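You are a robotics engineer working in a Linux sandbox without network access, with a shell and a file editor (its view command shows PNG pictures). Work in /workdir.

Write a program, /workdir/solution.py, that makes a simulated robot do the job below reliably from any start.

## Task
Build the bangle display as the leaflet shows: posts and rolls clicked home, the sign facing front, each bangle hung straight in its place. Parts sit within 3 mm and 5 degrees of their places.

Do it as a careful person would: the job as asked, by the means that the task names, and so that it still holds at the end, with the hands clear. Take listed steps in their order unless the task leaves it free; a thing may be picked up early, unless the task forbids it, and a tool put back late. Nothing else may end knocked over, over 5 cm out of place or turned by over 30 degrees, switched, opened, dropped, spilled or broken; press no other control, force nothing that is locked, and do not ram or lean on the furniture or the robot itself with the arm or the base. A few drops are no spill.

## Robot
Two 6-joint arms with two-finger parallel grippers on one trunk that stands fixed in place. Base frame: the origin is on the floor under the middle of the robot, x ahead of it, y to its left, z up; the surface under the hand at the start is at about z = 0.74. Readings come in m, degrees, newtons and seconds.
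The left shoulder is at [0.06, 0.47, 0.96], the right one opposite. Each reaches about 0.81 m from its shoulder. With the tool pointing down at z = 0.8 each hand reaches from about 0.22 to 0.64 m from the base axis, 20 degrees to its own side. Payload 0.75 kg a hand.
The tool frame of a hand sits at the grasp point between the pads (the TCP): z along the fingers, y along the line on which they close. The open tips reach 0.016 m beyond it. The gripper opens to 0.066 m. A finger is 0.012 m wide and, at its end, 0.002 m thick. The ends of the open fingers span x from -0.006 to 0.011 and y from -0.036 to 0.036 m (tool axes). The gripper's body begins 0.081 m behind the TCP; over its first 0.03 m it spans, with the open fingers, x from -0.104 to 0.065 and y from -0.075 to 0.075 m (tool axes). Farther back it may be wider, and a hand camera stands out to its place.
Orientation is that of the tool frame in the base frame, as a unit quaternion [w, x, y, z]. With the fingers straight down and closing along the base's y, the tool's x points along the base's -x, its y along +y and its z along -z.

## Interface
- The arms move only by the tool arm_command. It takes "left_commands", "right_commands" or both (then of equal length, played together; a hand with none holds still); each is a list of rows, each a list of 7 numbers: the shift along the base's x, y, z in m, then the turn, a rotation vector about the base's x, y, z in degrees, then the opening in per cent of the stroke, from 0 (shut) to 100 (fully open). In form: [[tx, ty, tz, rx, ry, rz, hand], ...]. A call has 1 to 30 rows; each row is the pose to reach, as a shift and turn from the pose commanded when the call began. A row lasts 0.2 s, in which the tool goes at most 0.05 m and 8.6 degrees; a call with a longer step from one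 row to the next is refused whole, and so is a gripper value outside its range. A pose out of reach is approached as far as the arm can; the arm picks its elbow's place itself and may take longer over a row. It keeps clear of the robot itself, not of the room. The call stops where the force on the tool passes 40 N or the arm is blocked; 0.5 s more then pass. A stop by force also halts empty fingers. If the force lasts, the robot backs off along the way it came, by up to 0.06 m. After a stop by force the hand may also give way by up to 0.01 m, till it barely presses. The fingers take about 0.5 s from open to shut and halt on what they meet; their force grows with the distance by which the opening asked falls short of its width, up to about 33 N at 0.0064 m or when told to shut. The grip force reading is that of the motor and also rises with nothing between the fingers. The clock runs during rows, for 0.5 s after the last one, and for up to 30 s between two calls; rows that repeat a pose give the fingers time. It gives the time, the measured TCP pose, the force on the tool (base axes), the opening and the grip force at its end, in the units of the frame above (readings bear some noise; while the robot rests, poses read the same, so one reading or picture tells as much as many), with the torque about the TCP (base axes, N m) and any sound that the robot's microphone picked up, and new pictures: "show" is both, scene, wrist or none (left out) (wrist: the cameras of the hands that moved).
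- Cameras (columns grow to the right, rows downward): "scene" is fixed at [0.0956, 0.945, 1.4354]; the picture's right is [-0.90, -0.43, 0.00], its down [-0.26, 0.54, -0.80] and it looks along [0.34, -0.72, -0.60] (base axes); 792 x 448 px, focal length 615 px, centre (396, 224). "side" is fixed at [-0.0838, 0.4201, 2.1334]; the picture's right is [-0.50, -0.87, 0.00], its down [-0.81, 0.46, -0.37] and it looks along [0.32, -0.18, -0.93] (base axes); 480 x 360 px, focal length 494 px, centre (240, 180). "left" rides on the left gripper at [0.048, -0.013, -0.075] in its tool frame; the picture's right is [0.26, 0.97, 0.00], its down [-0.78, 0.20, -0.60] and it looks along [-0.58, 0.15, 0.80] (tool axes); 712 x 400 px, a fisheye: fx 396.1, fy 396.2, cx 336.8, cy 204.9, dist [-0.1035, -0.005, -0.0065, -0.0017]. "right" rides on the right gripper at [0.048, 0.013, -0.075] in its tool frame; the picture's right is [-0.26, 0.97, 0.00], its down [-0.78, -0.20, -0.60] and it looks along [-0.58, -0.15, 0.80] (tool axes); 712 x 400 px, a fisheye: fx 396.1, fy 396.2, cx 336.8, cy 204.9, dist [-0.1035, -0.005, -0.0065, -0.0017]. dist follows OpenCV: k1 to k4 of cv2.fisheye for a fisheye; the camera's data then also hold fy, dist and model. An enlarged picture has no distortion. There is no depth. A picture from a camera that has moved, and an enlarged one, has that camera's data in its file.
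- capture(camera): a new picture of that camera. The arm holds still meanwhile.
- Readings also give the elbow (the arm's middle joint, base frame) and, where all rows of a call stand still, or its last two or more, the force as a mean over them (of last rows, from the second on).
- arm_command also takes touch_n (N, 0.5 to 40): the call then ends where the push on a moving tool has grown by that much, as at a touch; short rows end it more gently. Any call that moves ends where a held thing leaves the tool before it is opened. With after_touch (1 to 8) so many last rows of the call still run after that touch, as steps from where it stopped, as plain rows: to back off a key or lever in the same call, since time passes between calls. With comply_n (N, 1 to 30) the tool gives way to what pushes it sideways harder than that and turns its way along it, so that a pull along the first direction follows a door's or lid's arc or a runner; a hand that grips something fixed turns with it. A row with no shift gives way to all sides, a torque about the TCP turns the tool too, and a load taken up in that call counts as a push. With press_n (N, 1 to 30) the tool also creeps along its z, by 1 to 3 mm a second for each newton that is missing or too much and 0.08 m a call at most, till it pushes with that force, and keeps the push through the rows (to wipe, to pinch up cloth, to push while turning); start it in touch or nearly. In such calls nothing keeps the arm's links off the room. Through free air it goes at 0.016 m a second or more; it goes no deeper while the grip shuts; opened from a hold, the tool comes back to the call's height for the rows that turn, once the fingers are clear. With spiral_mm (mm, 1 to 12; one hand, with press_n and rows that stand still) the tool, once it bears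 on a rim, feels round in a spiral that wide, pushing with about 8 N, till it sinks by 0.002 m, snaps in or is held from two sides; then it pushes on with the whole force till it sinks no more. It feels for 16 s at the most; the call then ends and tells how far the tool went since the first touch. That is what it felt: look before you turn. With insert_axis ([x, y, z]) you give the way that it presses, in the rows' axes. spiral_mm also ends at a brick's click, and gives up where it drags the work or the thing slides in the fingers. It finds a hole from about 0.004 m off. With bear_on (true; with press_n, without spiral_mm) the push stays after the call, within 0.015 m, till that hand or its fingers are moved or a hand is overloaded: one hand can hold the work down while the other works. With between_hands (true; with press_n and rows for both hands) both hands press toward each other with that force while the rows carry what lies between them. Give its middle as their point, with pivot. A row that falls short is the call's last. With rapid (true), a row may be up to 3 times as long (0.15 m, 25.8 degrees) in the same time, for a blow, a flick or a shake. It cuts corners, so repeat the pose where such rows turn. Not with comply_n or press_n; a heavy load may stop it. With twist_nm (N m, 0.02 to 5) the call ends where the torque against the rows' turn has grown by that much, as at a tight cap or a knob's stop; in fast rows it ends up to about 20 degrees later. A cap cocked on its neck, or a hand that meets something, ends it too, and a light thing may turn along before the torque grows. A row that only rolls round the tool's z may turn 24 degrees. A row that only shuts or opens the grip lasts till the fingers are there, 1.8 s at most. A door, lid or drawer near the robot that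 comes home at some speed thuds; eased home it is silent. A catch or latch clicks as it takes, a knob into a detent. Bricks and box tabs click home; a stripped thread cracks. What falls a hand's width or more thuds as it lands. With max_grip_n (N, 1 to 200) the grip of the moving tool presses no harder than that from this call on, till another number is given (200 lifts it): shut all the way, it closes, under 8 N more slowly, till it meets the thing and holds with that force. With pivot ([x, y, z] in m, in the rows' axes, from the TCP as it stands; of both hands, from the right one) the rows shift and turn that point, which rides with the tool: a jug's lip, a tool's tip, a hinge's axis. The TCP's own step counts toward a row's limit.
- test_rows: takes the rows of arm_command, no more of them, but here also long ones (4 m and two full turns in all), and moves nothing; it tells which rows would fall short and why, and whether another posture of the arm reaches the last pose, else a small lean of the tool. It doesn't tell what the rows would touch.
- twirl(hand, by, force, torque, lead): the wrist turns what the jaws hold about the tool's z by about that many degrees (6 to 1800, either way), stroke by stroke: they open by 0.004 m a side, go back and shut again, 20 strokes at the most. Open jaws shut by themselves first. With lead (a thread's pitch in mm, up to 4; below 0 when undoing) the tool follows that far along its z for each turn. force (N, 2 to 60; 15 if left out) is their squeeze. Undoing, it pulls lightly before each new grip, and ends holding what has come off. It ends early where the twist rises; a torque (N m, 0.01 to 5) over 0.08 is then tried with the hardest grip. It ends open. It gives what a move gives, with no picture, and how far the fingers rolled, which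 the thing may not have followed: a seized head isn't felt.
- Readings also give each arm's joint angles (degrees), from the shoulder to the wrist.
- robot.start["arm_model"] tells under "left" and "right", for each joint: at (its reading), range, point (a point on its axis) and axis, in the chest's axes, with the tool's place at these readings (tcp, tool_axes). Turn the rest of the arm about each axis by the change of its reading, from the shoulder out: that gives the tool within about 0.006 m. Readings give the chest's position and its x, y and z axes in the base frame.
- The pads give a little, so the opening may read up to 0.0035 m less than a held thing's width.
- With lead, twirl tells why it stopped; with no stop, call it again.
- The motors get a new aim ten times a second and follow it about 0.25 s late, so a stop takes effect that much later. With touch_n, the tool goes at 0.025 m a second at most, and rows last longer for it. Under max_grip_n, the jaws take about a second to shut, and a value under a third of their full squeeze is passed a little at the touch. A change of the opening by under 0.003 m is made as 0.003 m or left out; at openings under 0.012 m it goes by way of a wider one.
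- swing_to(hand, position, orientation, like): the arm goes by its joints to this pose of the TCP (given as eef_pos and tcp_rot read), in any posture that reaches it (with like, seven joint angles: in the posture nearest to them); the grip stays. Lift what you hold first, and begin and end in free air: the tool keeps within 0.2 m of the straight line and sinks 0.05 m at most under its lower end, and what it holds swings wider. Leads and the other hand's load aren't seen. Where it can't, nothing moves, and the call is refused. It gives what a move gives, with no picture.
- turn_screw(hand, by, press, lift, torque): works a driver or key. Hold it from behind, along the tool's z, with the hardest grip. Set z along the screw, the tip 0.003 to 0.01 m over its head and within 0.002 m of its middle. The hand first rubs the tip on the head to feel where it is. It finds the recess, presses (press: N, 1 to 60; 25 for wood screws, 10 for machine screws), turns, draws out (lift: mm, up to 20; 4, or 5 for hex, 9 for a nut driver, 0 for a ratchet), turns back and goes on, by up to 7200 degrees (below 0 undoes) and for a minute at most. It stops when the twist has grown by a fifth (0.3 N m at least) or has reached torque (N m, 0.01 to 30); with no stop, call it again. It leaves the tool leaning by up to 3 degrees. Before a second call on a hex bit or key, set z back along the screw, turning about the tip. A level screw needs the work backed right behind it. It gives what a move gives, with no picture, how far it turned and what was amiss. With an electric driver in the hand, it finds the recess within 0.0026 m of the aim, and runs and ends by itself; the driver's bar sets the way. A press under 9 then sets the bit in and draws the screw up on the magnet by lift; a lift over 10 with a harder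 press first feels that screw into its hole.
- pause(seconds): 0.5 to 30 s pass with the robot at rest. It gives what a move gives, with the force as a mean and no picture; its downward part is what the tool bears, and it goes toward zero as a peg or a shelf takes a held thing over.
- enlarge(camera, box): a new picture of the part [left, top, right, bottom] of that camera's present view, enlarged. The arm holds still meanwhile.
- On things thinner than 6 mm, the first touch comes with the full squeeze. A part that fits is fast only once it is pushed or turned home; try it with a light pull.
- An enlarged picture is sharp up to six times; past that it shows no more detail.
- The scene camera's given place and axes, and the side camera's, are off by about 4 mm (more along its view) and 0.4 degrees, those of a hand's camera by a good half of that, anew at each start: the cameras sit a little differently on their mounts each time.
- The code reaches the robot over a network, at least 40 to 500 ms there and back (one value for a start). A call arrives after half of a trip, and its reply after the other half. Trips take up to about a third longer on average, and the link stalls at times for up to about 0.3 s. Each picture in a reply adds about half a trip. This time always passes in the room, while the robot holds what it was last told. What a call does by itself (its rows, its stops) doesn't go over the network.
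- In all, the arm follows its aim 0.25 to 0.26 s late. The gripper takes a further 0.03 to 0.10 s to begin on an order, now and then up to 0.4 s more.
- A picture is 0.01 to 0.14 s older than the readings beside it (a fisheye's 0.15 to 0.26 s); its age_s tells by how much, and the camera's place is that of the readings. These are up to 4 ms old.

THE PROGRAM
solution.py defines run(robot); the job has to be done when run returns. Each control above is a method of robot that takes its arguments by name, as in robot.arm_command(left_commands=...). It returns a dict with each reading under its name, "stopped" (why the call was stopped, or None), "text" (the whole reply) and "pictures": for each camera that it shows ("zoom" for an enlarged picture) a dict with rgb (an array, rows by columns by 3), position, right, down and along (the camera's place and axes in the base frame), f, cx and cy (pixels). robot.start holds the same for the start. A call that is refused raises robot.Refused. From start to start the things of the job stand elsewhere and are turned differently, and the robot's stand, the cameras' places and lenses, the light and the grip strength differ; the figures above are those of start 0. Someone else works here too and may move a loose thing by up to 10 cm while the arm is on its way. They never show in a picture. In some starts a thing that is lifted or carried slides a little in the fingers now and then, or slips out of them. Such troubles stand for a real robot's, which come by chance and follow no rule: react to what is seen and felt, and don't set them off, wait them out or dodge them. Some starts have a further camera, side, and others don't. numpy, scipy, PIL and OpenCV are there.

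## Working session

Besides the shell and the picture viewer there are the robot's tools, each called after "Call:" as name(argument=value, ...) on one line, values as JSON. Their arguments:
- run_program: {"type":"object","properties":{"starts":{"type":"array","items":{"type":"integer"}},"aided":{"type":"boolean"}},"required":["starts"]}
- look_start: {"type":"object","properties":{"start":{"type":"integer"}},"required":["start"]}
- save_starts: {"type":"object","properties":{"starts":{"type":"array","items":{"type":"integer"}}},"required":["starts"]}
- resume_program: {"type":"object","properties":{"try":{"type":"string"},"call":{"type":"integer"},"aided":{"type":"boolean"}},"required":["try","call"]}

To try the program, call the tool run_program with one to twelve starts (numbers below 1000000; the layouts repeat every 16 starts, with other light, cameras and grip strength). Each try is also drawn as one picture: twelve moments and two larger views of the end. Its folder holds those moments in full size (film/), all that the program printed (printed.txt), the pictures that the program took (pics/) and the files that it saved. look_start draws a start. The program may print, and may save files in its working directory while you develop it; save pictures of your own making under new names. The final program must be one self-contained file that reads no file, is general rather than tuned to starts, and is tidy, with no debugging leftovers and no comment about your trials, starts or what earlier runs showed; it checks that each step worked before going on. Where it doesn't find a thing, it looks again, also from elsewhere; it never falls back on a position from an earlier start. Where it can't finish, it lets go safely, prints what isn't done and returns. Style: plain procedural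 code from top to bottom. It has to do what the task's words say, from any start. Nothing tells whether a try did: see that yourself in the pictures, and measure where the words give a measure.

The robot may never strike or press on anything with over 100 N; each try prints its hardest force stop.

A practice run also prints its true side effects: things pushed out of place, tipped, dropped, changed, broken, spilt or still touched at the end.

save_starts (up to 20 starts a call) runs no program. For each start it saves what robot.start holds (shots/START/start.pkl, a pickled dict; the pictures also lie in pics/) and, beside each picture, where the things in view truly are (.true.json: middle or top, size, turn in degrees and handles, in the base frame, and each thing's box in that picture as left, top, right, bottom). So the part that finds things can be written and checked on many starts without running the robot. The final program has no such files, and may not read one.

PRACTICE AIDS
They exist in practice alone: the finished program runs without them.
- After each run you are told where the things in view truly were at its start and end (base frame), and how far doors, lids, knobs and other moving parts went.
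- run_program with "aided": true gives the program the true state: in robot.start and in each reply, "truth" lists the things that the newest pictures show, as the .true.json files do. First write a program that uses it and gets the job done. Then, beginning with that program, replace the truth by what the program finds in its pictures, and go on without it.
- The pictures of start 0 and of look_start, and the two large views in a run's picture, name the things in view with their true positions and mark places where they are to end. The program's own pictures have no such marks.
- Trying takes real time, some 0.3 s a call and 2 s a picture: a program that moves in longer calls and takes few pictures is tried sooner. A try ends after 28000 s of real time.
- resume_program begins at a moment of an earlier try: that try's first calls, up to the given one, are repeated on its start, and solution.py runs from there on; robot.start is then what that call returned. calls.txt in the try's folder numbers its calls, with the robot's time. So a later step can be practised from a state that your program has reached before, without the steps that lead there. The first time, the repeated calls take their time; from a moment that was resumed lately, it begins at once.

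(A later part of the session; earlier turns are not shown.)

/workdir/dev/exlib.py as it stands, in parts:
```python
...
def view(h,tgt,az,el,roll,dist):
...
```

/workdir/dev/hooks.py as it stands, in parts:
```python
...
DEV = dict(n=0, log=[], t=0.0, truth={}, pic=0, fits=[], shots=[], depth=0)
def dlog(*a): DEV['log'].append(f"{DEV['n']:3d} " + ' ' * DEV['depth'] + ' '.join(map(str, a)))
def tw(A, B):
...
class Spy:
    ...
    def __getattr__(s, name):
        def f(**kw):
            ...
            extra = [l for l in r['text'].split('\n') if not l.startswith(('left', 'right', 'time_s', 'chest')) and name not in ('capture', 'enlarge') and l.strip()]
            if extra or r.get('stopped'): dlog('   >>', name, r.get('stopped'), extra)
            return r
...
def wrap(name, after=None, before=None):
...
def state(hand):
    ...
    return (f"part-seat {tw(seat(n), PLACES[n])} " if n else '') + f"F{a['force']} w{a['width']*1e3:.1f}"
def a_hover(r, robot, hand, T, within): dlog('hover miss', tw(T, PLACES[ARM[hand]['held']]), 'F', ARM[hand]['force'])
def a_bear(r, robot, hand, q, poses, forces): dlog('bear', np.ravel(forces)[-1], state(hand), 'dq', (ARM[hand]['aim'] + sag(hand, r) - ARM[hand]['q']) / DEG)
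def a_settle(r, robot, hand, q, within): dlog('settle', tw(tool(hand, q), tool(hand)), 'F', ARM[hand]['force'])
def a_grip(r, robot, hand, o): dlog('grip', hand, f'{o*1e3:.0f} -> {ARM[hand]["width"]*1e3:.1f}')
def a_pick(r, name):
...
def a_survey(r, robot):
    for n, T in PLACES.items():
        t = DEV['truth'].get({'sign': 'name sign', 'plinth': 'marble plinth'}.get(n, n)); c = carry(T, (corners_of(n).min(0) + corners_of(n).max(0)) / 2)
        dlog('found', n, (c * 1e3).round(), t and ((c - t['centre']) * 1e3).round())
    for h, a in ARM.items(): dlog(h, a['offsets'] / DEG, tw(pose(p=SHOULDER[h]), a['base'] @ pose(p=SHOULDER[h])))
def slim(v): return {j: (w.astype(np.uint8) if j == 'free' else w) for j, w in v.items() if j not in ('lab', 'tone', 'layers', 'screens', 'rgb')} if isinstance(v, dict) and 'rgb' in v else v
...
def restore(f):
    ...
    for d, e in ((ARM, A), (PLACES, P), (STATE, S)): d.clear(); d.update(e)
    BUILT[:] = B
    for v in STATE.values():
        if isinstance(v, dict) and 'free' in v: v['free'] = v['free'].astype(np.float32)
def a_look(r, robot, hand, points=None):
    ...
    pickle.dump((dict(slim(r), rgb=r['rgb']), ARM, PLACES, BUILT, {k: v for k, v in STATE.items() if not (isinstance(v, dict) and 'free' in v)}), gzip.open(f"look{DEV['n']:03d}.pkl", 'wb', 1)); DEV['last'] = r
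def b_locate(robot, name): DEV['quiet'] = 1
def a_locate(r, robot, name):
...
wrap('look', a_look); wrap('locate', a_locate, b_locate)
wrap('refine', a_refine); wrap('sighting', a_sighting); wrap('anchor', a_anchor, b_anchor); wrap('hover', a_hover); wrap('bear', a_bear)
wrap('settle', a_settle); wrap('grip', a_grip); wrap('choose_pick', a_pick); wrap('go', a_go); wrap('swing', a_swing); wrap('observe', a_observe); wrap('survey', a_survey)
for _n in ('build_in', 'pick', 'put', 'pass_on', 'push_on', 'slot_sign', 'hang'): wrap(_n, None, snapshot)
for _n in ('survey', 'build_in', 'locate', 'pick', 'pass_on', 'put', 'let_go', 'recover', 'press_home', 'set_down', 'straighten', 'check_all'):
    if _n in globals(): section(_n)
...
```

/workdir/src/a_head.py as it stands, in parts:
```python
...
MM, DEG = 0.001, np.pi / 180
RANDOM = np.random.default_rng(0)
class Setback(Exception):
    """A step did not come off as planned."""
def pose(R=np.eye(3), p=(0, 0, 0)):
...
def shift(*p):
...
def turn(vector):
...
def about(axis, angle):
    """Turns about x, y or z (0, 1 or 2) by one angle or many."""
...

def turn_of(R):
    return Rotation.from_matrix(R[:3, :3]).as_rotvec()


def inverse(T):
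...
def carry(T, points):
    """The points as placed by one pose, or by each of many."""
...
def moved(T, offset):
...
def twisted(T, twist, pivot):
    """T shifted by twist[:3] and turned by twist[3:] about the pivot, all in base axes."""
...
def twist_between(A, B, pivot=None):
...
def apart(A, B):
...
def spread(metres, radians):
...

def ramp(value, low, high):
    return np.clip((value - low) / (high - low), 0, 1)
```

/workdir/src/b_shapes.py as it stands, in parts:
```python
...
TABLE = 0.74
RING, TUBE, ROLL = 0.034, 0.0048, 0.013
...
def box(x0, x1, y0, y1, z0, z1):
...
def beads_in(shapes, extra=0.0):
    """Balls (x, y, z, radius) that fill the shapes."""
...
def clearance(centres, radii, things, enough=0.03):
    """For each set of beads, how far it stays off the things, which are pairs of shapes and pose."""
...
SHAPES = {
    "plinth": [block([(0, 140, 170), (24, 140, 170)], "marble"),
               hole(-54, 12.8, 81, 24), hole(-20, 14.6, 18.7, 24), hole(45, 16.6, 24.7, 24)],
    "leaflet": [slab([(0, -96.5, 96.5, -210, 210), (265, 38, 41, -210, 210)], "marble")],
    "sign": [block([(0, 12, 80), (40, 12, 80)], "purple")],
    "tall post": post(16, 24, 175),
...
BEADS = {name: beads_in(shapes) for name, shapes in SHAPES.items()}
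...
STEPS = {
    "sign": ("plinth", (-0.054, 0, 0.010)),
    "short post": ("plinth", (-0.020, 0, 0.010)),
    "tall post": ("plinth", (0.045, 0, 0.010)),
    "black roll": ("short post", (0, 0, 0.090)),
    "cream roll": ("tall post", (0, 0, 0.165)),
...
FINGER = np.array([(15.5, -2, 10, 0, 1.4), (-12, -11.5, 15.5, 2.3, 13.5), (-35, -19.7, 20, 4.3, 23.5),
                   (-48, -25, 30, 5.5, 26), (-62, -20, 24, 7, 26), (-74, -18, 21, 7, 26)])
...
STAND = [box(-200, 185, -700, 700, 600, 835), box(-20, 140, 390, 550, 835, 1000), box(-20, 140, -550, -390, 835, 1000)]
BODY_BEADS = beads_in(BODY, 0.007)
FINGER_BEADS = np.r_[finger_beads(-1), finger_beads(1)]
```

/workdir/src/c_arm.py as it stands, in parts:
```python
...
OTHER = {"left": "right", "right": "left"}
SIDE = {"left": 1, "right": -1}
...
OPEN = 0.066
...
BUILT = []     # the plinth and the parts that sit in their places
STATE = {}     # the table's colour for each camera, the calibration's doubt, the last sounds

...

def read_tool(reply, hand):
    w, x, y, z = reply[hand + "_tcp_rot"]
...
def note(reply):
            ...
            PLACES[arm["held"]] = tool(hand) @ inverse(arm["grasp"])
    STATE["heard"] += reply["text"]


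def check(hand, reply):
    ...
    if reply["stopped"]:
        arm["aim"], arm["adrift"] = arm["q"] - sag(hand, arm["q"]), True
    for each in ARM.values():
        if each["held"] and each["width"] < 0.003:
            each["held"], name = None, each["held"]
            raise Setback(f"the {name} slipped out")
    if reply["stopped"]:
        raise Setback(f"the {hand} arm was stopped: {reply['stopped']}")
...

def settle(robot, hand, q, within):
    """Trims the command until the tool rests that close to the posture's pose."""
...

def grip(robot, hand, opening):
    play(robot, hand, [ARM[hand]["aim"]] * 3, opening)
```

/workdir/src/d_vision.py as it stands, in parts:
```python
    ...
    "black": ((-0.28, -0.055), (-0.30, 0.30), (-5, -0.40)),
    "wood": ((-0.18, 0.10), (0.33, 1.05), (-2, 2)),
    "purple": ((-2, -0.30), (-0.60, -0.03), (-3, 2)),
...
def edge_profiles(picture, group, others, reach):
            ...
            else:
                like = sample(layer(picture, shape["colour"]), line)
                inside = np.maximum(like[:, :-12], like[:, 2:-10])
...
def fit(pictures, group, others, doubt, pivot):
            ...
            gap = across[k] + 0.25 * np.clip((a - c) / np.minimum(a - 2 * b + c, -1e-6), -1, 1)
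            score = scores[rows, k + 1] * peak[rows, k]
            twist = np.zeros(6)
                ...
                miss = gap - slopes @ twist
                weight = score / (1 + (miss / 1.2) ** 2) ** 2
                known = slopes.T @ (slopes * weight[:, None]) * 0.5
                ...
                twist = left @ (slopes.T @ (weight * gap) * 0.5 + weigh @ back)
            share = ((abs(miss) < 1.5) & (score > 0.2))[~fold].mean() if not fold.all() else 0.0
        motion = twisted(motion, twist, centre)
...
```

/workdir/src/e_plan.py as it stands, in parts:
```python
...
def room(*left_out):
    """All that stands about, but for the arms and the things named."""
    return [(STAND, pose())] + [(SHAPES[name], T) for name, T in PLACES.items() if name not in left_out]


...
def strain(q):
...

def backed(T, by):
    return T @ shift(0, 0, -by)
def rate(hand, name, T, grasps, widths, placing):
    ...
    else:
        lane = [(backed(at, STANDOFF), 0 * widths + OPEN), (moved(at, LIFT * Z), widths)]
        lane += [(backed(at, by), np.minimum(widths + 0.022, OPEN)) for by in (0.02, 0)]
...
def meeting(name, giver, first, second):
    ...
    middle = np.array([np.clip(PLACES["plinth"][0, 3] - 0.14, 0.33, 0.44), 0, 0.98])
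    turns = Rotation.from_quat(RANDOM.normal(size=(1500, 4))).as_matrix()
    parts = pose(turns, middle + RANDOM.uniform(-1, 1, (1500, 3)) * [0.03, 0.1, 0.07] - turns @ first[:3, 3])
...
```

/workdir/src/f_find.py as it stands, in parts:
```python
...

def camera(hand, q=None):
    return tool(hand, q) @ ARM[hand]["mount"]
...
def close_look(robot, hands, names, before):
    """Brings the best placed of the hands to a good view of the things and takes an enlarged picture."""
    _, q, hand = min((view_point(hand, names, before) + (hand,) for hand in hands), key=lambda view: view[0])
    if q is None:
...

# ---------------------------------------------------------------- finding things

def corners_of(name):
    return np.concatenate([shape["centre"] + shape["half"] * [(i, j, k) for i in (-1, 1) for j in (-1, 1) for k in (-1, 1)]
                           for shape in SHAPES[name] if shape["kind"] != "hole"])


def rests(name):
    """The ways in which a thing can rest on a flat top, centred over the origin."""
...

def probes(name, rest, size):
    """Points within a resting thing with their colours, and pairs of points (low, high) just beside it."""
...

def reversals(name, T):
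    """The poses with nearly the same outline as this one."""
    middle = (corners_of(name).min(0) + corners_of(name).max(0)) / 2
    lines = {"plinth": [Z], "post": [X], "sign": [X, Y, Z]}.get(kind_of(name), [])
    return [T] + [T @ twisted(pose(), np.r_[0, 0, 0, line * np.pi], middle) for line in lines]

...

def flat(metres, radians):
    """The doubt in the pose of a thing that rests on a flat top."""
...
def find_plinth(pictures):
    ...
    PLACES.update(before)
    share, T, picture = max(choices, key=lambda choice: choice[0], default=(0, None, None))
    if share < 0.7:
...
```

View /workdir/runs/011_start3/o275_031_black_roll.jpg

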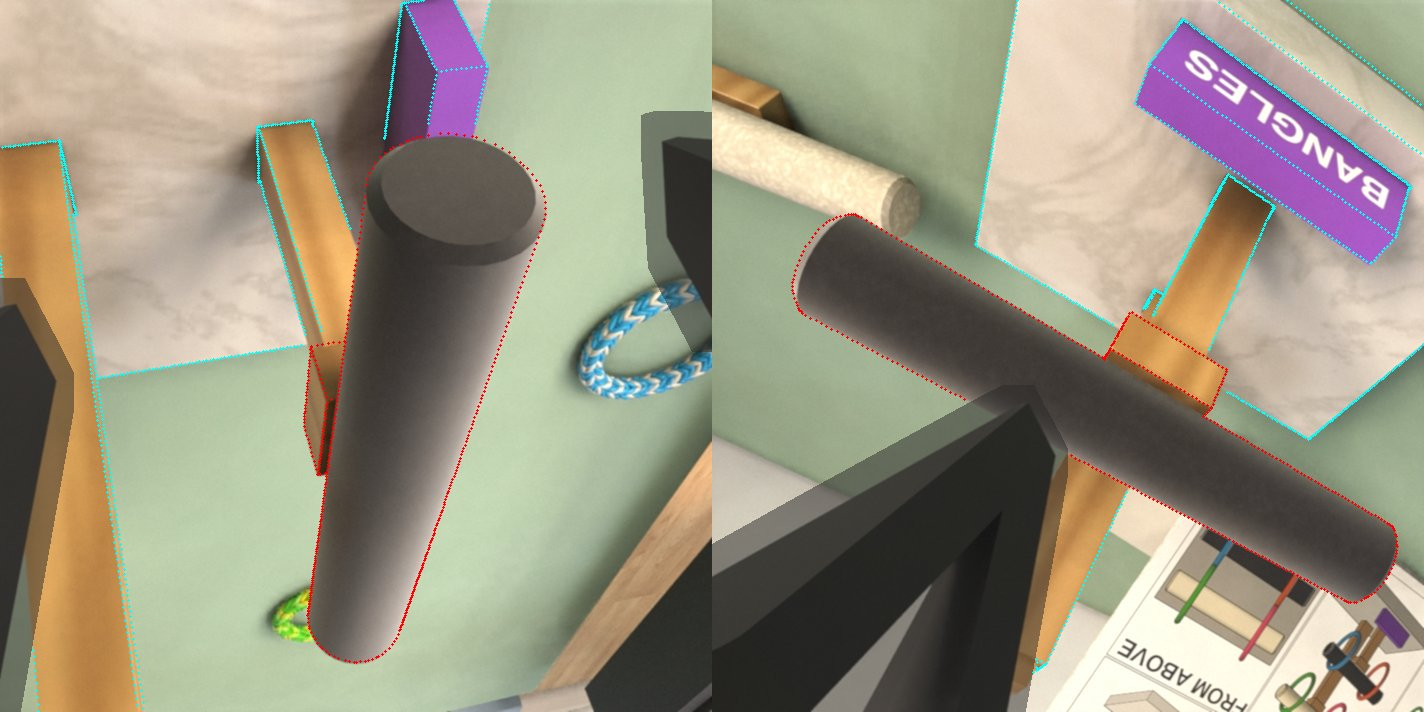

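View /workdir/runs/011_start3/o255_028_black_roll.jpg

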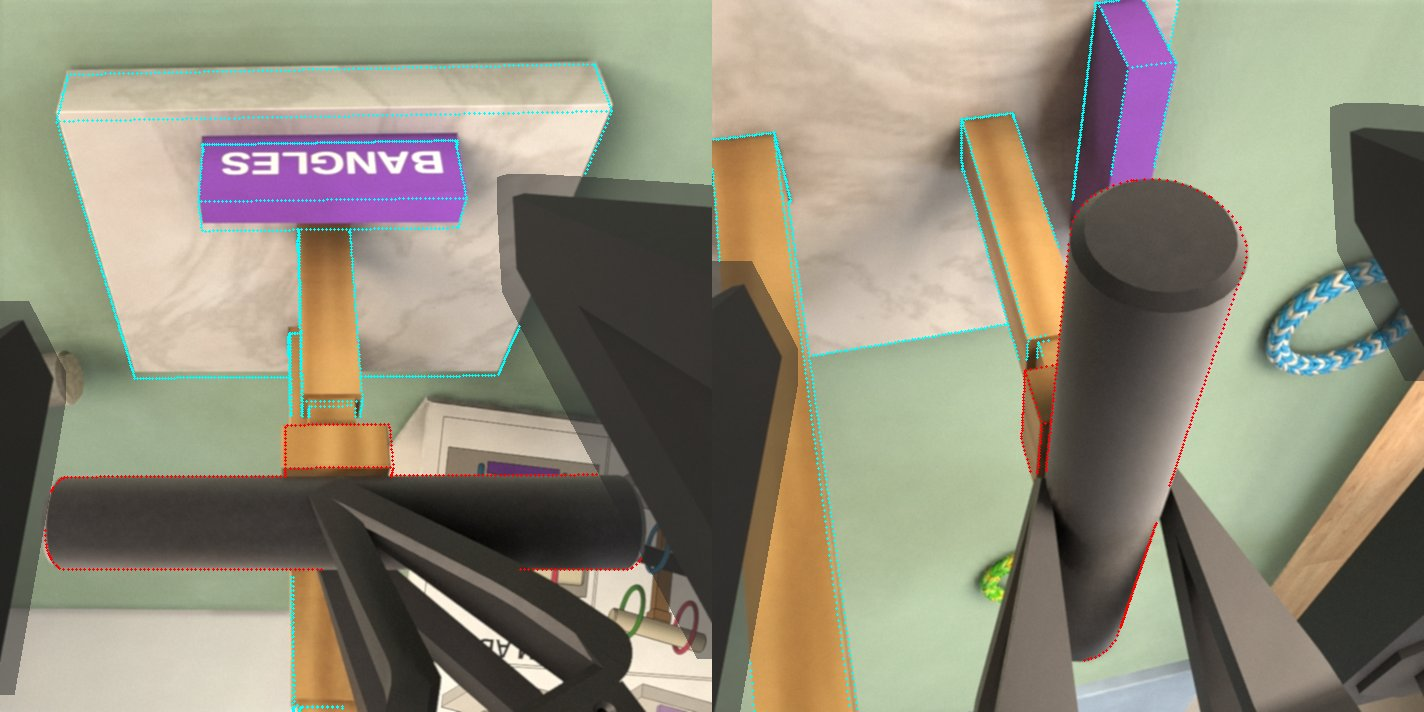

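```bash
cd /workdir && cp -r src dev/src_v1 && python3 - <<'E'
def sub(p,a,b,n=1):
    s=open(p).read(); assert a in s,(p,a[:60]); open(p,'w').write(s.replace(a,b) if n==0 else s.replace(a,b,n))
def cut(p,a,b,new):
    s=open(p).read(); i=s.index(a); j=s.index(b,i) if b else len(s); open(p,'w').write(s[:i]+new+s[j:])
p='src/c_arm.py'
sub(p,'''    STATE["heard"] += reply["text"]
''','''    if any(line.startswith("heard") and "snap" in line for line in reply["text"].splitlines()):
        STATE["snapped"].add(STATE["part"])
''')
sub(p,"the calibration's doubt, the last sounds","the calibration's doubt, the part at hand, what has snapped home")
sub(p,'''arm["q"] - sag(hand, arm["q"]), True''','''arm["q"], True''')
sub(p,'''            each["held"], name = None, each["held"]
''','''            each["held"], name = None, each["held"]
            PLACES.pop(name, None)
''')
cut(p,'def settle(','def grip(','''def ease(robot, hand, T, way, within, grasp=pose()):
    """Brings the tool, or the part in that grasp, to a pose along a direction, and trims the command till it rests there.

    Every joint comes from the same side each time, so that its friction holds it back alike.
    """
    arm = ARM[hand]
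    q = posture(hand, T @ grasp, arm["q"])
    onward = posture(hand, moved(T @ grasp, 0.005 * way), q) - q
    start = q - np.where(onward < 0, -1, 1) * np.maximum(abs(onward), RUN_UP)
    for _ in range(5):
        run_up = line(hand, arm["q"], tool(hand, start), 0.008)
        play(robot, hand, led(hand, run_up + list(np.linspace(start, q, 5))))
        miss = twist_between(tool(hand) @ inverse(grasp), T)
        metres = np.linalg.norm(miss[:3] - 0.5 * way * (miss[:3] @ way))
        if metres < within and np.linalg.norm(miss[3:]) < (0.2 + 500 * within) * DEG:
            return q
        arm["trim"] = (arm["trim"] + 0.75 * (q - arm["q"])).clip(-DEG, DEG)
    if metres > within + 0.003:
        raise Setback(f"something holds the {hand} hand back")
    return q


''')
sub(p,'DROOP =','RUN_UP = np.array([0.2, 0.3, 0.3, 0.7, 0.6, 0.7]) * DEG\nDROOP =')
s=open(p).read().rstrip()+'\n\n\n'; open(p,'w').write(s)

p='src/d_vision.py'
sub(p,'''    "wood": (''','''    "sheen": ((-0.28, -0.045), (-0.30, 0.33), (-5, 0.15)),
    "wood": (''')
sub(p,'''sample(layer(picture, shape["colour"]), line)''','''sample(layer(picture, "sheen" if shape["colour"] == "black" else shape["colour"]), line)''')
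s=open(p).read().rstrip()+'\n\n\n'; open(p,'w').write(s)

p='src/e_plan.py'
sub(p,'''    return [(STAND, pose())] + [(SHAPES[name], T) for name, T in PLACES.items() if name not in left_out]
''','''    things = [(STAND, pose())] + [(SHAPES[name], T) for name, T in PLACES.items() if name not in left_out]
    return things + ([(CLUTTER, pose(p=PLACES["plinth"][:3, 3]))] if "plinth" in PLACES else [])
''')
sub(p,'''def backed(T, by):''','''def way_out(name):
    """Offsets along which a part is taken from where it is: off the roll that it is threaded on, else straight up."""
    for rail in ("black roll", "cream roll"):
        if kind_of(name) == "bangle" and rail in BUILT:
            x, y, z = carry(inverse(PLACES[rail]), PLACES[name][:3, 3]) - 0.025 * Z
            if np.hypot(x, z) < RING - ROLL and abs(y) < 0.09:
                way = [(-x, np.sign(y) * far, -0.004 - z) for far in np.linspace(0, 0.108 - abs(y), 3)]
                return list(way @ PLACES[rail][:3, :3].T)
    return [LIFT * Z]


def backed(T, by):''')
sub(p,'''[(backed(at, STANDOFF), 0 * widths + OPEN), (moved(at, LIFT * Z), widths)]''','''[(backed(at, STANDOFF), 0 * widths + OPEN)] + [(moved(at, offset), widths) for offset in way_out(name)]''')
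s=open(p).read().rstrip()+'\n\n\n'; open(p,'w').write(s)
sub('src/b_shapes.py','BODY_BEADS =','CLUTTER = [box(330, 700, -700, 0, 0, 150)]    # the far corner, from the plinth, where other things are kept\nBODY_BEADS =')

p='src/f_find.py'
cut(p,'def probes(','def reversals(','''def probes(name, rest):
    """Points within a thing, and which of them lie in its main shape."""
    if name == "leaflet":
        points = [(-0.096 + 0.5 * z, y, z) for y in np.linspace(-0.2, 0.2, 7) for z in (0.008, 0.05, 0.12, 0.2)]
        return np.array(points), np.ones(len(points), bool)
    sets = []
    for shape in SHAPES[name]:
        if shape["kind"] != "hole":
            points = beads_in([shape])[:, :3]
            sets.append(points[::len(points) // 20 + 1])
        if shape["kind"] == "solid":
            rim = np.unique(np.r_[shape["a"], shape["b"]], axis=0)
            rim = rim[::len(rim) // 12 + 1]
            sets[-1] = np.r_[sets[-1], rim - (rim - shape["centre"]) / shape["half"] * 0.002]
    points = np.concatenate(sets)
    return carry(rest, points), np.arange(len(points)) < len(sets[0])


def surround(name, size):
    """Pairs of points (low, high) just beside a thing that rests on the table."""
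    if name == "leaflet":
        beside = [(-0.11, y, 0) for y in np.linspace(-0.2, 0.2, 8)]
        return np.array([beside + [(x, y, 0) for x in (-0.1, -0.08, -0.06) for y in (-0.225, 0.225)]] * 2)
    if kind_of(name) == "bangle":
        beside = np.concatenate([about(2, np.arange(n) * 2 * np.pi / n) @ X * r for r, n in ((0.02, 6), (0.047, 14))])
    else:
        (a, b), run = size[:2] / 2 + 0.006, np.linspace(-0.7, 0.7, 5)
        beside = np.array([p for s in (-1, 1) for t in run for p in ((s * a, t * b, 0), (t * a, s * b, 0))])
    return np.array([beside, beside + size[2] * Z])


def likeness(name, views, within, beside, T):
    """How well the thing's colours, and the table beside it, fit at each pose in the views (picture, free pixels)."""
    own, (points, main) = SHAPES[name][0]["colour"], within
    sums = np.zeros((4, len(T)))
    for picture, free in views:
        pixels = project(picture, carry(T, points))
        seen, like = sample(free, pixels), sample(layer(picture, own), pixels)
        like[:, ~main] = np.maximum(0.6 * like, sample(layer(picture, "wood"), pixels))[:, ~main]
        sums[:2] += [(seen * like).mean(1), seen.mean(1)]
        if len(beside):
            low, high = (project(picture, carry(T, level)) for level in beside)
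            seen = np.minimum(sample(free, low), sample(free, high))
            odd = np.minimum(*(np.maximum(sample(layer(picture, own), p), 0.5 - 0.5 * sample(layer(picture, "table"), p))
                               for p in (low, high)))
            sums[2:] += [(seen * odd).mean(1), seen.mean(1)]
    if len(beside):
        return sums[0] / (sums[1] + 0.15) - (sums[2] + 0.04) / (sums[3] + 0.15)
    return sums[0] / (sums[1] + 0.5) - ramp(-carry(T, points)[..., 2].min(1), 0.002 - TABLE, 0.02 - TABLE)


def views_for(name, pictures):
    """Each picture with the pixels that tell about the thing: no other thing covers them, or none of its colour."""
    own = SHAPES[name][0]["colour"]
    others = [(SHAPES[other], T) for other, T in PLACES.items() if other not in (name, "leaflet")]
    alike = [([shape for shape in shapes if shape.get("colour") in (own, AKIN.get(own))], T) for shapes, T in others]
    alike += [(STAND, pose())] + [(SHAPES[other], PLACES[other]) for other in {"leaflet"} & set(PLACES) - {name}]
    return [(picture, picture["free"] * unhidden(picture, alike + picture["screens"], 0.006)
             * np.maximum(unhidden(picture, others, 0.006), layer(picture, own))) for picture in pictures]


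def evolve(merit_of, T, step, rounds):
    """The best merit and pose that a random search finds from these poses on."""
    for shrink in np.geomspace(1, 0.08, rounds):
        best = T[np.argsort(-merit_of(T))[:30]]
        many, twists = np.repeat(best, 16, 0), RANDOM.normal(size=(480, 6)) * step * shrink
        T = np.r_[best, pose(turn(twists[:, 3:]) @ many[:, :3, :3], many[:, :3, 3] + twists[:, :3])]
    merit = merit_of(T)
    return merit.max(), T[merit.argmax()]


def colour_votes(name, views, spots):
    """For each spot, in how many of the views it shows the thing's colour, and in how many it shows at all."""
    votes = np.zeros((2, len(spots)))
    for picture, free in views:
        pixels = project(picture, spots.reshape(-1, 300, 3))
        seen = sample(free, pixels).ravel() > 0.5
        votes += [seen & (sample(layer(picture, SHAPES[name][0]["colour"]), pixels).ravel() > 0.5), seen]
    return votes


def tries_at(seeds, points, R):
    """Poses with these turns that lay one of the points on one of the seeds."""
    inner = points[RANDOM.integers(len(points), size=len(R))]
    return pose(R, seeds[RANDOM.integers(len(seeds), size=len(R))] - (R @ inner[..., None])[..., 0])


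def search(name, pictures):
    """For each way of resting on the table, the likeness and pose at which the pictures show the thing; the best first."""
    views, found = views_for(name, pictures), []
    spots = RANDOM.uniform((*AREA[0], TABLE + 0.008), (*AREA[1], TABLE + 0.008), (90000, 3))
    seeds = spots[colour_votes(name, views, spots)[0] > 0]
    for rest, size in rests(name) if len(seeds) > 2 else []:
        within, beside = probes(name, rest), surround(name, size)
        T = tries_at(seeds, within[0], about(2, RANDOM.uniform(0, 2 * np.pi, 2500)))
        T[:, 2, 3] = TABLE
        step = np.array([size[:2].max() / 12, size[:2].max() / 12, 0, 0, 0, 0.15])
        merit, T = evolve(lambda T: likeness(name, views, within, beside, T), T, step, 6)
        found.append((merit, T @ rest))
    return sorted((each for each in found if each[0] > 0.3), key=lambda each: -each[0])


def search_freely(name, pictures):
    """The same for a thing that may lie, lean or hang in any way; this takes views from two sides."""
    views, rest = views_for(name, pictures), shift(*-middle_of(name))
    spots = np.r_[RANDOM.uniform((*AREA[0], TABLE), (*AREA[1], TABLE + 0.04), (150000, 3)),
                  RANDOM.uniform((-0.14, -0.16, 0), (0.14, 0.16, 0.24), (150000, 3)) + PLACES["plinth"][:3, 3]]
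    shown, seen = colour_votes(name, views, spots)
    seeds, within = spots[(shown > 1) & (shown > 0.6 * seen)], probes(name, rest)
    if len(seeds) < 3:
        return []
    step = np.repeat([0.006, 0.2], 3)
    found = [evolve(lambda T: likeness(name, views, within, [], T), tries_at(seeds, within[0], random_turns(3000)), step, 14)
             for _ in range(3)]
    return sorted(((merit, T @ rest) for merit, T in found if merit > 0.35), key=lambda each: -each[0])


''')
sub(p,'''def rests(name):''','''def middle_of(name):
    return (corners_of(name).min(0) + corners_of(name).max(0)) / 2


def rests(name):''')
sub(p,'''    middle = (corners_of(name).min(0) + corners_of(name).max(0)) / 2
''','')
sub(p,"line * np.pi], middle)","line * np.pi], middle_of(name))")
sub(p,'''# ---------------------------------------------------------------- finding things

''','''# ---------------------------------------------------------------- finding things

AREA = np.array([(0.17, -0.65), (0.92, 0.75)])    # the corners of the table's part in which things are sought
AKIN = {"cream": "marble", "marble": "cream", "wood": "orange", "orange": "wood", "purple": "pink", "pink": "purple"}


''')
cut(p,'def flat(',None,'''def refine_widely(name, pictures, T, doubt):
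    """The same, with a wider search where the first one shows little."""
    found = [refine(name, pictures, T, doubt)]
    for wider in (4, 12):
        if max(found, key=first)[0] < 0.75:
            found.append(refine(name, pictures, refine(name, pictures, T, doubt * wider)[1], doubt))
    return max(found, key=first)


def right_way(name, pictures, T):
    """Of the poses with this outline, the one that the pictures bear out, and whether they leave no doubt."""
    poses, votes = reversals(name, T), []
    if len(poses) == 1:
        return T, True
    for U in poses:
        fits = [(picture, *refine(name, [picture], U, spread(0.002, DEG))) for picture in pictures]
        votes.append(sum(lettering(picture, V) + 0.03 * V[2, 2] if name == "sign" else share for picture, share, V in fits))
    return poses[np.argmax(votes)], np.diff(np.sort(votes))[-1] > 0.045


def flat(metres, radians):
    """The doubt in the pose of a thing that rests on a flat top."""
    return np.diag([metres, metres, 0.002, DEG, DEG, radians]) ** 2


def look_round(robot):
    """Pictures from high over the table, each aimed at what has been seen least."""
    pictures = []
    for hand, side in SIDE.items():
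        park(robot, OTHER[hand])
        spots = np.array([(x, side * y, TABLE) for x in np.linspace(0.21, 0.8, 12) for y in np.linspace(-0.16, 0.52, 12)])
        wanted = 1.3 - ramp(spots[:, 0], 0.5, 0.8)
        for _ in range(4):
            x, y, heading, lean = RANDOM.uniform((0.24, 0, -120, -35), (0.52, 0.45, 120, 20), (500, 4)).T
            q = postures(hand, pose(about(2, heading * DEG) @ about(1, np.pi - lean * DEG), np.c_[x, side * y, 0 * x + 1.07]))
            q = q[strain(q) < 1.2]
            gap, height = arm_clearance(hand, q, OPEN, room() + arm_things(OTHER[hand]))
            q, lens = q[(gap > 0.028) & (height > 0.29)], STATE[hand, "lens"]
            local = carry(inverse(camera(hand, q)), spots)
            sees = sample(lens["free"], project(lens, local)) * ramp(-np.linalg.norm(local, axis=2), -0.8, -0.5)
            best = np.argmax(sees @ wanted / wanted.sum() - 0.12 * np.linalg.norm((q - ARM[hand]["q"]) * TRAVEL, axis=1))
            go(robot, hand, q[best], OPEN)
            pictures.append(look(robot, hand))
            wanted *= 1 - 0.75 * sees[best]
    return pictures


def find_plinth(pictures):
    """Finds the plinth by its outline and sockets, and moves all that is built on it along."""
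    before = {name: PLACES.pop(name) for name in BUILT if name in PLACES}
    choices = []
    for picture in pictures:
        for _, T in search("plinth", [picture]):
            for PLACES["plinth"] in reversals("plinth", T):
                motion, share, _ = sighting(picture, [(SHAPES["plinth"], PLACES["plinth"])], spread(0.004, DEG))
                choices.append((share, PLACES.pop("plinth"), picture))
    PLACES.update(before)
    share, T, picture = max(choices, key=first, default=(0, None, None))
    if share < (0.5 if before else 0.7):
        return False
    if before:
        T = min(reversals("plinth", T), key=lambda U: apart(U, before["plinth"])[1])
    PLACES.update({name: T @ inverse(before["plinth"]) @ place for name, place in before.items()}, plinth=T)
    STATE["doubt"][36:, 36:] += np.diag([0.02, 0.02, 5 * DEG]) ** 2
    return anchor(picture)


def place_pictures(pictures):
    """Calibrates on the pictures that show the display, and tells whether some do."""
    anchored = sum(anchor(picture) for picture in pictures) if "plinth" in PLACES else 0
    for picture in pictures:
        picture["T"] = camera(picture["hand"], picture["q"])
    return anchored > 1


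def find_missing(pictures, freely):
    for name in SHAPES:
        if name not in PLACES:
            found = search(name, pictures)
            if freely and name in STEPS and max(found, key=first, default=[0])[0] < 0.5:
                found = search_freely(name, pictures) + found
            for _, T in found[:1]:
                PLACES[name] = T


def survey(robot):
    """Finds the plinth, calibrates both arms on it, and finds all else that is not where it was."""
    for _ in range(3):
        pictures = look_round(robot)
        if place_pictures(pictures) or find_plinth(pictures) and place_pictures(pictures):
            for name in [name for name in STEPS if name in PLACES and name not in BUILT]:
                if agreement(name, pictures, PLACES[name]) < 0.4:
                    del PLACES[name]
            find_missing(pictures, STATE["part"] is not None)
            if len(PLACES) == len(SHAPES):
                return
    if "plinth" not in PLACES:
        raise Setback("the plinth is not to be found")


def locate(robot, name):
    """Finds out exactly how a loose part lies, looking again from elsewhere until that is beyond doubt."""
    pictures = []
    for _ in range(5):
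        if name not in PLACES:
            break
        picture = close_look(robot, SIDE, [name], pictures[-2:])
        pictures.append(picture)
        fits = [refine(name, [picture], T, flat(0.004, 3 * DEG)) for _, T in search(name, [picture])]
        if len(pictures) > 1 and max(fits, key=first, default=[0])[0] < 0.8:
            for each in pictures:
                anchor(each)
            fits += [refine_widely(name, pictures[-3:], T, spread(0.003, 4 * DEG))
                     for _, T in search_freely(name, pictures[-3:]) + [(0, PLACES[name])]]
        share, T = max(fits, key=first, default=(0, None))
        if share > 0.8 - 0.07 * len(pictures):
            PLACES[name], sure = right_way(name, pictures[-3:], T)
            if sure or len(pictures) > 2:
                return
        elif agreement(name, [picture], PLACES[name]) < 0.3:
            wider = search(name, [look(robot, picture["hand"])])
            if wider and wider[0][0] > 0.45:
                PLACES[name], pictures = wider[0][1], []
    PLACES.pop(name, None)
    raise Setback(f"the {name} is not to be found")


def observe(robot, name, hands, doubt):
    """Measures a part's pose against the display from two sides."""
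    holder, pictures, anchored = holder_of(name), [], []
    for _ in range(5):
        picture = close_look(robot, hands, [name, STEPS[name][0]], pictures[-1:] if len(anchored) > 1 else pictures)
        pictures.append(picture)
        if anchor(picture):
            anchored.append((picture, inverse(PLACES["plinth"]) @ picture["T"], ARM[holder or "left"]["q"]))
        if len(anchored) < 2:
            continue
        steady = [dict(each, T=(tool(holder) @ inverse(tool(holder, q)) if holder else pose()) @ PLACES["plinth"] @ T)
                  for each, T, q in anchored]
        share, T = refine_widely(name, steady, PLACES[name], doubt)
        if share > 0.6:
            turned, sure = right_way(name, steady, T)
            PLACES[name] = turned if sure else T
            if holder:
                ARM[holder]["grasp"] = inverse(PLACES[name]) @ tool(holder)
            return
    raise Setback(f"the {name} is not seen where it should be")


''')
sub(p,'key=lambda view: view[0]','key=first')
sub(p,"def camera(hand","def camera(hand") 
sub('src/e_plan.py','key=lambda choice: choice[0]','key=first',0)
sub('src/e_plan.py','Rotation.from_quat(RANDOM.normal(size=(1500, 4))).as_matrix()','random_turns(1500)')
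s=open('src/e_plan.py').read()
import re
s=re.sub(r'\bfirst\b(?!\))(?=[,\[\)\s])',lambda m:'first',s)
open('src/e_plan.py','w').write(s)
sub('src/a_head.py','def turn_of(R):','''def random_turns(count):
    return Rotation.from_quat(RANDOM.normal(size=(count, 4))).as_matrix()


def turn_of(R):''')
sub('src/a_head.py','def ramp(','''def score(entry):
    return entry[0]


def ramp(''')
for p in ('src/e_plan.py','src/f_find.py'): sub(p,'key=first','key=score',0)
sub('src/d_vision.py','score = scores[rows','trust = scores[rows'); sub('src/d_vision.py','weight = score /','weight = trust /'); sub('src/d_vision.py','(score > 0.2)','(trust > 0.2)')
sub('src/c_arm.py','def read_tool(','''def holder_of(name):
    return next((hand for hand, arm in ARM.items() if arm["held"] == name), None)


def read_tool(''')
E
cat > src/g_job.py <<'E'
# ---------------------------------------------------------------- taking and passing parts

def close_on(robot, hand, name, grasp, width, doubt):
    """From the standoff: makes sure where the part is, goes in and grips it."""
    arm, other = ARM[hand], ARM[OTHER[hand]]
    share, T = refine_widely(name, [look(robot, hand)], PLACES[name], doubt)
    if share < 0.55:
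        raise Setback(f"the {name} is not where it was")
    target = T @ grasp
    if other["held"]:
        seen = inverse(T) @ tool(OTHER[hand])
        if clearance(*hand_beads(grasp[None], width + 0.022), hand_things(seen, other["width"]))[0] < -0.002:
            other["grasp"] = seen
            raise Setback(f"the {name} has shifted in the fingers")
    glide(robot, hand, backed(target, 0.025), opening=width + 0.022)
    ease(robot, hand, target, target[:3, 2], 0.0014)
    grip(robot, hand, 0)
    if not width - 0.005 < arm["width"] < width + 0.0025:
        raise Setback(f"the grip missed the {name}")
    arm.update(held=name, grasp=grasp)
    other["held"] = None


def let_go(robot, hand):
    """Opens the fingers a little and draws them back."""
    arm = ARM[hand]
    arm["held"] = None
    grip(robot, hand, arm["width"] + 0.016)
    glide(robot, hand, backed(tool(hand), STANDOFF), 0.005)


def take_out(robot, hand, offsets):
    start = tool(hand)
    for offset in offsets:
        glide(robot, hand, moved(start, offset))


def pick(robot, name):
    hand, grasp, width, q = choose_pick(name)
    offsets = way_out(name)
    park(robot, OTHER[hand])
    go(robot, hand, q, OPEN)
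    close_on(robot, hand, name, grasp, width, flat(0.003, 2 * DEG))
    take_out(robot, hand, offsets)


def pass_on(robot, name):
    giver = holder_of(name)
    taker = OTHER[giver]
    grasp, width, ours, theirs = choose_pass(name, giver)
    park(robot, taker)
    go(robot, giver, ours)
    go(robot, taker, posture(taker, backed(PLACES[name] @ grasp, STANDOFF), theirs), OPEN)
    close_on(robot, taker, name, grasp, width, spread(0.003, 3 * DEG))
    let_go(robot, giver)
    park(robot, giver)


def set_down(robot, name):
    """Lays the held part on a free spot of the table, as flat as the grasp allows."""
    hand = holder_of(name)
    arm, count = ARM[hand], 6000
    spots = RANDOM.uniform((-0.12, 0.17, 0), (0.03, 0.36, 0), (count, 3)) * [1, SIDE[hand], 0] + PLACES["plinth"][:3, 3]
    T = pose(random_turns(count), spots)
    beads = carry(T @ inverse(arm["grasp"]), BEADS[name][:, :3])
    fingers, radii = hand_beads(T, arm["width"] + 0.016)
    rise = TABLE + 0.003 - np.minimum((beads[..., 2] - BEADS[name][:, 3]).min(1), (fingers[..., 2] - radii).min(1))
    T = moved(T, rise[:, None] * Z)
    cost, q = lane_postures(hand, np.stack([moved(T, LIFT * Z), T, backed(T, STANDOFF)], 1))
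    cost += 300 * (beads[..., 2].max(1) + rise)
    for k in np.argsort(cost)[:400]:
        if np.isfinite(cost[k]) and arm_clearance(hand, q[k], OPEN, room(name), (name, arm["grasp"]))[0].min() > 0.022:
            park(robot, OTHER[hand])
            go(robot, hand, q[k, 0])
            glide(robot, hand, T[k], 0.005)
            return let_go(robot, hand)
    raise Setback(f"no room to lay the {name} down")


# ---------------------------------------------------------------- putting parts in their places

def hover(robot, hand, T, within):
    """Brings the held part to a pose from above."""
    return ease(robot, hand, T, -Z, within, ARM[hand]["grasp"])


def bear(robot, hand, q, poses, forces, grasp):
    """Takes the part in that grasp along the poses, pressing it down with the forces."""
    path = [q]
    for T in poses:
        path.append(posture(hand, T @ grasp, path[-1]))
    forces = np.broadcast_to(forces, len(poses))
    pushes = [pressing(hand, p, T[:3, 3], -force * Z) for p, T, force in zip(path[1:], poses, forces)]
    play(robot, hand, [aim + push for aim, push in zip(led(hand, path)[1:], pushes + pushes[-1:])])
    return path[-1]


def press(robot, hand, q, T, grasp, most):
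    """Presses down at a pose, harder and harder, until the part snaps home or the fingers slide; then eases off."""
    for force in np.arange(4, most + 1, 2):
        bear(robot, hand, q, [T] * 2, [force - 1, force], grasp)
        if STATE["part"] in STATE["snapped"] or (tool(hand) @ inverse(grasp))[2, 3] < T[2, 3] - 0.005:
            break
    bear(robot, hand, q, [T] * 3, [force / 2, force / 4, 0], grasp)


def height_over_seat(name):
    return PLACES[name][2, 3] - seat(name)[2, 3]


def sight_in(robot, hand, name, T):
    """Holds the part at a pose against its seat, by what the other hand's camera sees."""
    for _ in range(4):
        hover(robot, hand, seat(name) @ T, 0.002)
        observe(robot, name, [OTHER[hand]], spread(0.003, 2.5 * DEG))
        metres, radians = apart(PLACES[name], seat(name) @ T)
        if radians > 45 * DEG:
            raise Setback(f"the {name} is held the wrong way round")
        if metres < 0.005 and radians < 3 * DEG:
            return


def slot_sign(robot, hand):
    """Leads the sign in by one corner: against the slot's back, then against its end, then upright and down."""
    def leaning(x, y, z, back, over):
        corner = np.array([0.006, 0.04 * side, 0])
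        return twisted(pose(), np.r_[np.array([x, y * side, z]) * MM, -side * over * DEG, back * DEG, 0], corner)

    side = 1 if (tool(hand)[:3, 2] @ seat("sign")[:3, 1]) < 0 else -1
    sight_in(robot, hand, "sign", leaning(-2.5, -4, 28, 6, 7))
    stages = [(-2.5, -4, 17, 6, 7), (-2.5, -4, 12, 6, 7), (1.5, -4, 11, 6, 7), (1.2, -4, 9, 0, 7), (0, 1.5, 8, 0, 6),
              (0, 0.5, 5, 0, 0), (0, 0, 0, 0, 0)]
    q, grasp = hover(robot, hand, seat("sign") @ leaning(*stages[0]), 0.0009), ARM[hand]["grasp"]
    poses = [seat("sign") @ leaning(*stage) for a, b in zip(stages, stages[1:]) for stage in np.linspace(a, b, 8)[1:]]
    q = bear(robot, hand, q, poses, 2, grasp)
    q = wiggle(robot, hand, q, "sign", 0, 0.0025)
    bear(robot, hand, q, [seat("sign")] * 5, [4, 6, 6, 3, 0], grasp)


def wiggle(robot, hand, q, name, level, slack):
    """While the part stands more than the slack over that level, bears on it and feels round in a widening spiral."""
    for radius in np.array([0.7, 1.4, 2.1, 2.8, 3.5]) * MM:
        if height_over_seat(name) < level + slack:
            return q
        around = about(2, np.arange(10) * 36 * DEG) @ X
        poses = [seat(name) @ pose(about(2, 1.2 * DEG * y), (x * radius, y * radius, level)) for x, y, _ in around]
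        q = bear(robot, hand, q, poses, 2, ARM[hand]["grasp"])
    if height_over_seat(name) > level + slack:
        raise Setback(f"the {name} does not go in")
    return q


def push_on(robot, hand, name):
    """Sets a post in its socket or a roll on its post, and presses it home."""
    depth = 0.014 if kind_of(name) == "post" else 0.010
    sight_in(robot, hand, name, shift(0, 0, depth + 0.012))
    q, grasp = hover(robot, hand, seat(name) @ shift(0, 0, depth + 0.003), 0.0008), ARM[hand]["grasp"]
    q = bear(robot, hand, q, [seat(name) @ shift(0, 0, z) for z in np.linspace(depth + 0.002, depth - 0.007, 7)], 1, grasp)
    q = wiggle(robot, hand, q, name, depth - 0.007, 0.004)
    q = bear(robot, hand, q, [seat(name) @ shift(0, 0, z) for z in np.linspace(depth - 0.008, 0, 5)], 2, grasp)
    q = wiggle(robot, hand, q, name, 0, 0.0045)
    press(robot, hand, q, seat(name), grasp, 20)


def press_home(robot, name):
    """Presses a part that stands in its place home, with the shut fingertips on its top."""
    top, count, choices = shift(0, 0, corners_of(name)[:, 2].max()), 1500, []
    lean = RANDOM.uniform(-70, 70, count) * DEG
    R = about(2, RANDOM.uniform(0, 2 * np.pi, count)) @ about(1, np.pi + lean)
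    tips = np.c_[np.where(R[:, 2, 0] < 0, FINGER[0, 2] - 1, FINGER[0, 1] + 1), 0 * lean, FINGER[0, 0] + 0 * lean] * MM
    grasps = top @ pose(R, -(R @ tips[..., None])[..., 0])
    for hand in SIDE:
        cost, q = lane_postures(hand, np.stack([moved(PLACES[name] @ grasps, z * Z) for z in (0.035, 0)], 1))
        live = np.flatnonzero(np.isfinite(cost))
        if len(live):
            cost[live] += 2 * lean[live] ** 2 + 9 * (arm_clearance(hand, q[live, 1], OPEN, room(name))[0] < 0.012)
        choices.append((cost.min(), hand, grasps[cost.argmin()], q[cost.argmin(), 0]))
    cost, hand, grasp, q = min(choices, key=score)
    if cost > 9:
        raise Setback(f"no hand reaches the top of the {name}")
    park(robot, OTHER[hand])
    go(robot, hand, q, OPEN)
    picture = look(robot, hand)
    share, T = refine_widely(name, [picture], PLACES[name], spread(0.002, DEG))
    T, grasp = (T if share > 0.55 else PLACES[name]) @ top, inverse(top) @ grasp
    grip(robot, hand, 0)
    q = ease(robot, hand, moved(T, 0.004 * Z), -Z, 0.0009, grasp)
    q = bear(robot, hand, q, [moved(T, z * Z) for z in np.linspace(0.003, -0.002, 4)], 1, grasp)
    press(robot, hand, q, moved(T, -0.002 * Z), grasp, 26)
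    glide(robot, hand, moved(T, 0.035 * Z) @ grasp)
    park(robot, hand)


def hang(robot, hand, name):
    """Threads a bangle on its roll and lowers it till it all but rests there."""
    way = [inverse(seat(name)) @ moved(seat(name), offset) for offset in lead_in(name)]
    sight_in(robot, hand, name, way[0])
    hover(robot, hand, seat(name) @ way[0], 0.002)
    glide(robot, hand, seat(name) @ way[2] @ ARM[hand]["grasp"], 0.006)
    sight_in(robot, hand, name, shift(0, 0, 0.005))
    hover(robot, hand, seat(name) @ shift(0, 0, 0.0005), 0.0008)


def put(robot, name):
    """Takes the held part to its place, by way of the other hand where this one cannot, and lets it go."""
    for passes in range(4):
        hand = holder_of(name)
        arm = ARM[hand]
        cost, turns, q = rate(hand, name, seat(name), arm["grasp"][None], np.array([arm["width"]]), True)
        if cost[0] < PASSING + 4 * passes + 2:
            break
        pass_on(robot, name)
    else:
        raise Setback(f"the {name} cannot be brought to its place")
    arm["grasp"] = turns[0] @ arm["grasp"]
    park(robot, OTHER[hand])
    go(robot, hand, q[0])
    if name == "sign":
        slot_sign(robot, hand)
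    elif kind_of(name) == "bangle":
        hang(robot, hand, name)
    else:
        push_on(robot, hand, name)
    let_go(robot, hand)
    park(robot, hand)
    PLACES[name] = seat(name)


# ---------------------------------------------------------------- the job

def sits(name, metres, degrees):
    """Whether a part is that close to its seat."""
    T, S = PLACES[name], seat(name)
    if kind_of(name) == "bangle":
        gap = np.linalg.norm(T[:3, 3] - S[:3, 3]), np.arccos(min(abs(T[:3, 1] @ S[:3, 1]), 1))
    else:
        gap = min((apart(T @ each, S) for each in likenesses(name)), key=lambda gap: gap[1])
    return gap[0] < metres and gap[1] < degrees * DEG


def build_in(robot, name):
    """Does whatever is left to do for a part, and checks how it sits."""
    snaps = kind_of(name) in ("post", "roll")
    if not holder_of(name) and name not in STATE["snapped"]:
        locate(robot, name)
        if not (sits(name, 0.006, 8) if snaps else sits(name, 0.002, 3)):
            pick(robot, name)
    if holder_of(name):
        put(robot, name)
    if name in STATE["snapped"]:
        PLACES[name] = seat(name)
    observe(robot, name, SIDE, spread(0.002, 2 * DEG))
    if snaps and name not in STATE["snapped"] and sits(name, 0.006, 8):
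        press_home(robot, name)
        observe(robot, name, SIDE, spread(0.002, 2 * DEG))
    if snaps and name not in STATE["snapped"]:
        raise Setback(f"the {name} has not snapped home")
    if not snaps and not sits(name, 0.0022, 3.5):
        raise Setback(f"the {name} sits badly")
    BUILT.append(name)


def check_all(robot):
    """Looks once more at the parts that only rest in their places, and takes those that are off from the list."""
    for name in [name for name in STEPS if kind_of(name) in ("sign", "bangle")][:-1]:
        BUILT.remove(name)
        STATE["part"] = name
        observe(robot, name, SIDE, spread(0.002, 2 * DEG))
        if not sits(name, 0.0026, 4.2):
            raise Setback(f"the {name} has shifted")
        BUILT.append(name)


def free_hands(robot, keep):
    """Takes both hands out into free air and parks the empty ones; a part is laid down unless it is to be kept."""
    for hand in sorted(SIDE, key=lambda hand: ARM[hand]["held"] is not None):
        arm = ARM[hand]
        name = arm["held"]
        things = room(name) + arm_things(OTHER[hand])
        cramped = min(arm_clearance(hand, arm["q"][None], arm["width"], things, name and (name, arm["grasp"]))) < 0.012
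        try:
            if name and name not in STATE["snapped"]:
                take_out(robot, hand, way_out(name) if cramped else [])
            elif cramped or name:
                let_go(robot, hand)
        except Setback as setback:
            print(f"Setback: {setback}.")
        if arm["held"] and not keep:
            set_down(robot, name)
        if not arm["held"]:
            park(robot, hand)


def begin(robot):
    for store in (ARM, PLACES, STATE):
        store.clear()
    BUILT[:] = ["plinth"]
    arm_doubt = np.repeat([1 * DEG, 3 * DEG, 0.008, 0.4 * DEG, 0.0025, 0.3 * DEG], 3)
    STATE.update(doubt=np.diag(np.r_[arm_doubt, arm_doubt, 0, 0, 0] ** 2), part=None, misses=0, snapped=set())
    for hand in SIDE:
        mount = inverse(read_tool(robot.start, hand)) @ camera_pose(robot.start["pictures"][hand])
        ARM[hand] = dict(offsets=np.zeros(6), base=pose(), mount=mount, trim=np.zeros(6), way=np.zeros(6),
                         opening=OPEN, held=None, grasp=None, adrift=True)
    note(robot.start)
    for hand, arm in ARM.items():
        arm["aim"] = arm["q"] - sag(hand, arm["q"])
        dress(robot.start["pictures"][hand], hand)


def build(robot, troubled):
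    """Goes through the steps in their order; after a setback it frees the hands, looks round and tries again."""
    for _ in range(25):
        try:
            if troubled:
                free_hands(robot, STATE["misses"] % 3 != 0)
                if not holder_of(STATE["part"] or "plinth"):
                    survey(robot)
            for name in STEPS:
                if name not in BUILT:
                    STATE.update(part=name, misses=STATE["misses"] * (STATE["part"] == name))
                    build_in(robot, name)
            check_all(robot)
            return
        except Setback as setback:
            print(f"Setback: {setback}.")
            STATE["misses"], troubled = STATE["misses"] + 1, True
            if STATE["misses"] > 9:
                return


def run(robot):
    begin(robot)
    build(robot, True)
    for _ in range(3):
        try:
            free_hands(robot, False)
            break
        except Setback as setback:
            print(f"Setback: {setback}.")
    undone = [name for name in STEPS if name not in BUILT]
    print("Not done: " + ", ".join(undone) + "." if undone else "The display is built.")
E
python3 - <<'E'
p='/workdir/dev/hooks.py'; s=open(p).read()
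s=s.replace("def a_hover(r, robot, hand, T, within): dlog('hover miss', tw(T, PLACES[ARM[hand]['held']]), 'F', ARM[hand]['force'])\n","")
s=s.replace("def a_bear(r, robot, hand, q, poses, forces): dlog('bear', np.ravel(forces)[-1], state(hand), 'dq', (ARM[hand]['aim'] + sag(hand, r) - ARM[hand]['q']) / DEG)","def a_bear(r, robot, hand, q, poses, forces, grasp): dlog('bear', np.ravel(forces)[-1], len(poses), state(hand) if ARM[hand]['held'] else tw(poses[-1], tool(hand) @ inverse(grasp)) + state(hand))")
s=s.replace("def a_settle(r, robot, hand, q, within): dlog('settle', tw(tool(hand, q), tool(hand)), 'F', ARM[hand]['force'])","def b_ease(*a): DEV['e0'] = DEV['n']\ndef a_ease(r, robot, hand, T, way, within, grasp=pose()): dlog('ease', DEV['n'] - DEV['e0'], tw(T, tool(hand) @ inverse(grasp)), 'trim', ARM[hand]['trim'] / DEG)")
s=s.replace(" wrap('hover', a_hover);","").replace("wrap('settle', a_settle)","wrap('ease', a_ease, b_ease)")
s=s.replace("f'{o*1e3:.0f} -> {ARM[hand][\"width\"]*1e3:.1f}')","f'{o*1e3:.0f} -> {ARM[hand][\"width\"]*1e3:.1f}', DEV['fits'][-1][3][hand + '_grip_force']) if o < .06 else 0")
s=s.replace("'recover', 'press_home', 'set_down', 'straighten', 'check_all'","'free_hands', 'press_home', 'set_down', 'check_all'")
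s=s.replace("'push_on', 'slot_sign', 'hang')","'push_on', 'slot_sign', 'hang', 'free_hands', 'check_all', 'press_home')")
s=s.replace("wrap('refine', a_refine);","wrap('refine_widely', a_refine);")
s=s.replace("    BUILT[:] = B\n","    BUILT[:] = B\n    for k, v in dict(part=None, snapped=set()).items(): STATE.setdefault(k, v)\n")
s=s.replace("    for n, T in PLACES.items():\n        t = DEV","    for n, T in PLACES.items():\n        if STATE['part'] not in (None, n): continue\n        t = DEV")
s=s.replace("    for h, a in ARM.items(): dlog(h,","    for h, a in ARM.items() if STATE['part'] is None else []: dlog(h,")
s=s.replace("def b_locate(robot, name): DEV['quiet'] = 1","def b_locate(robot, name): pass")
s=s.replace("'stops so far'","")
s=s.replace("if extra or r.get('stopped'): dlog('   >>', name, r.get('stopped'), extra)","if extra or r.get('stopped'): dlog('   >>', name, (r.get('stopped') or '')[:110], [e for e in extra if not e.startswith('stopped')])")
open(p,'w').write(s)
E
dev/mk && echo ok
```

```text
ok
```

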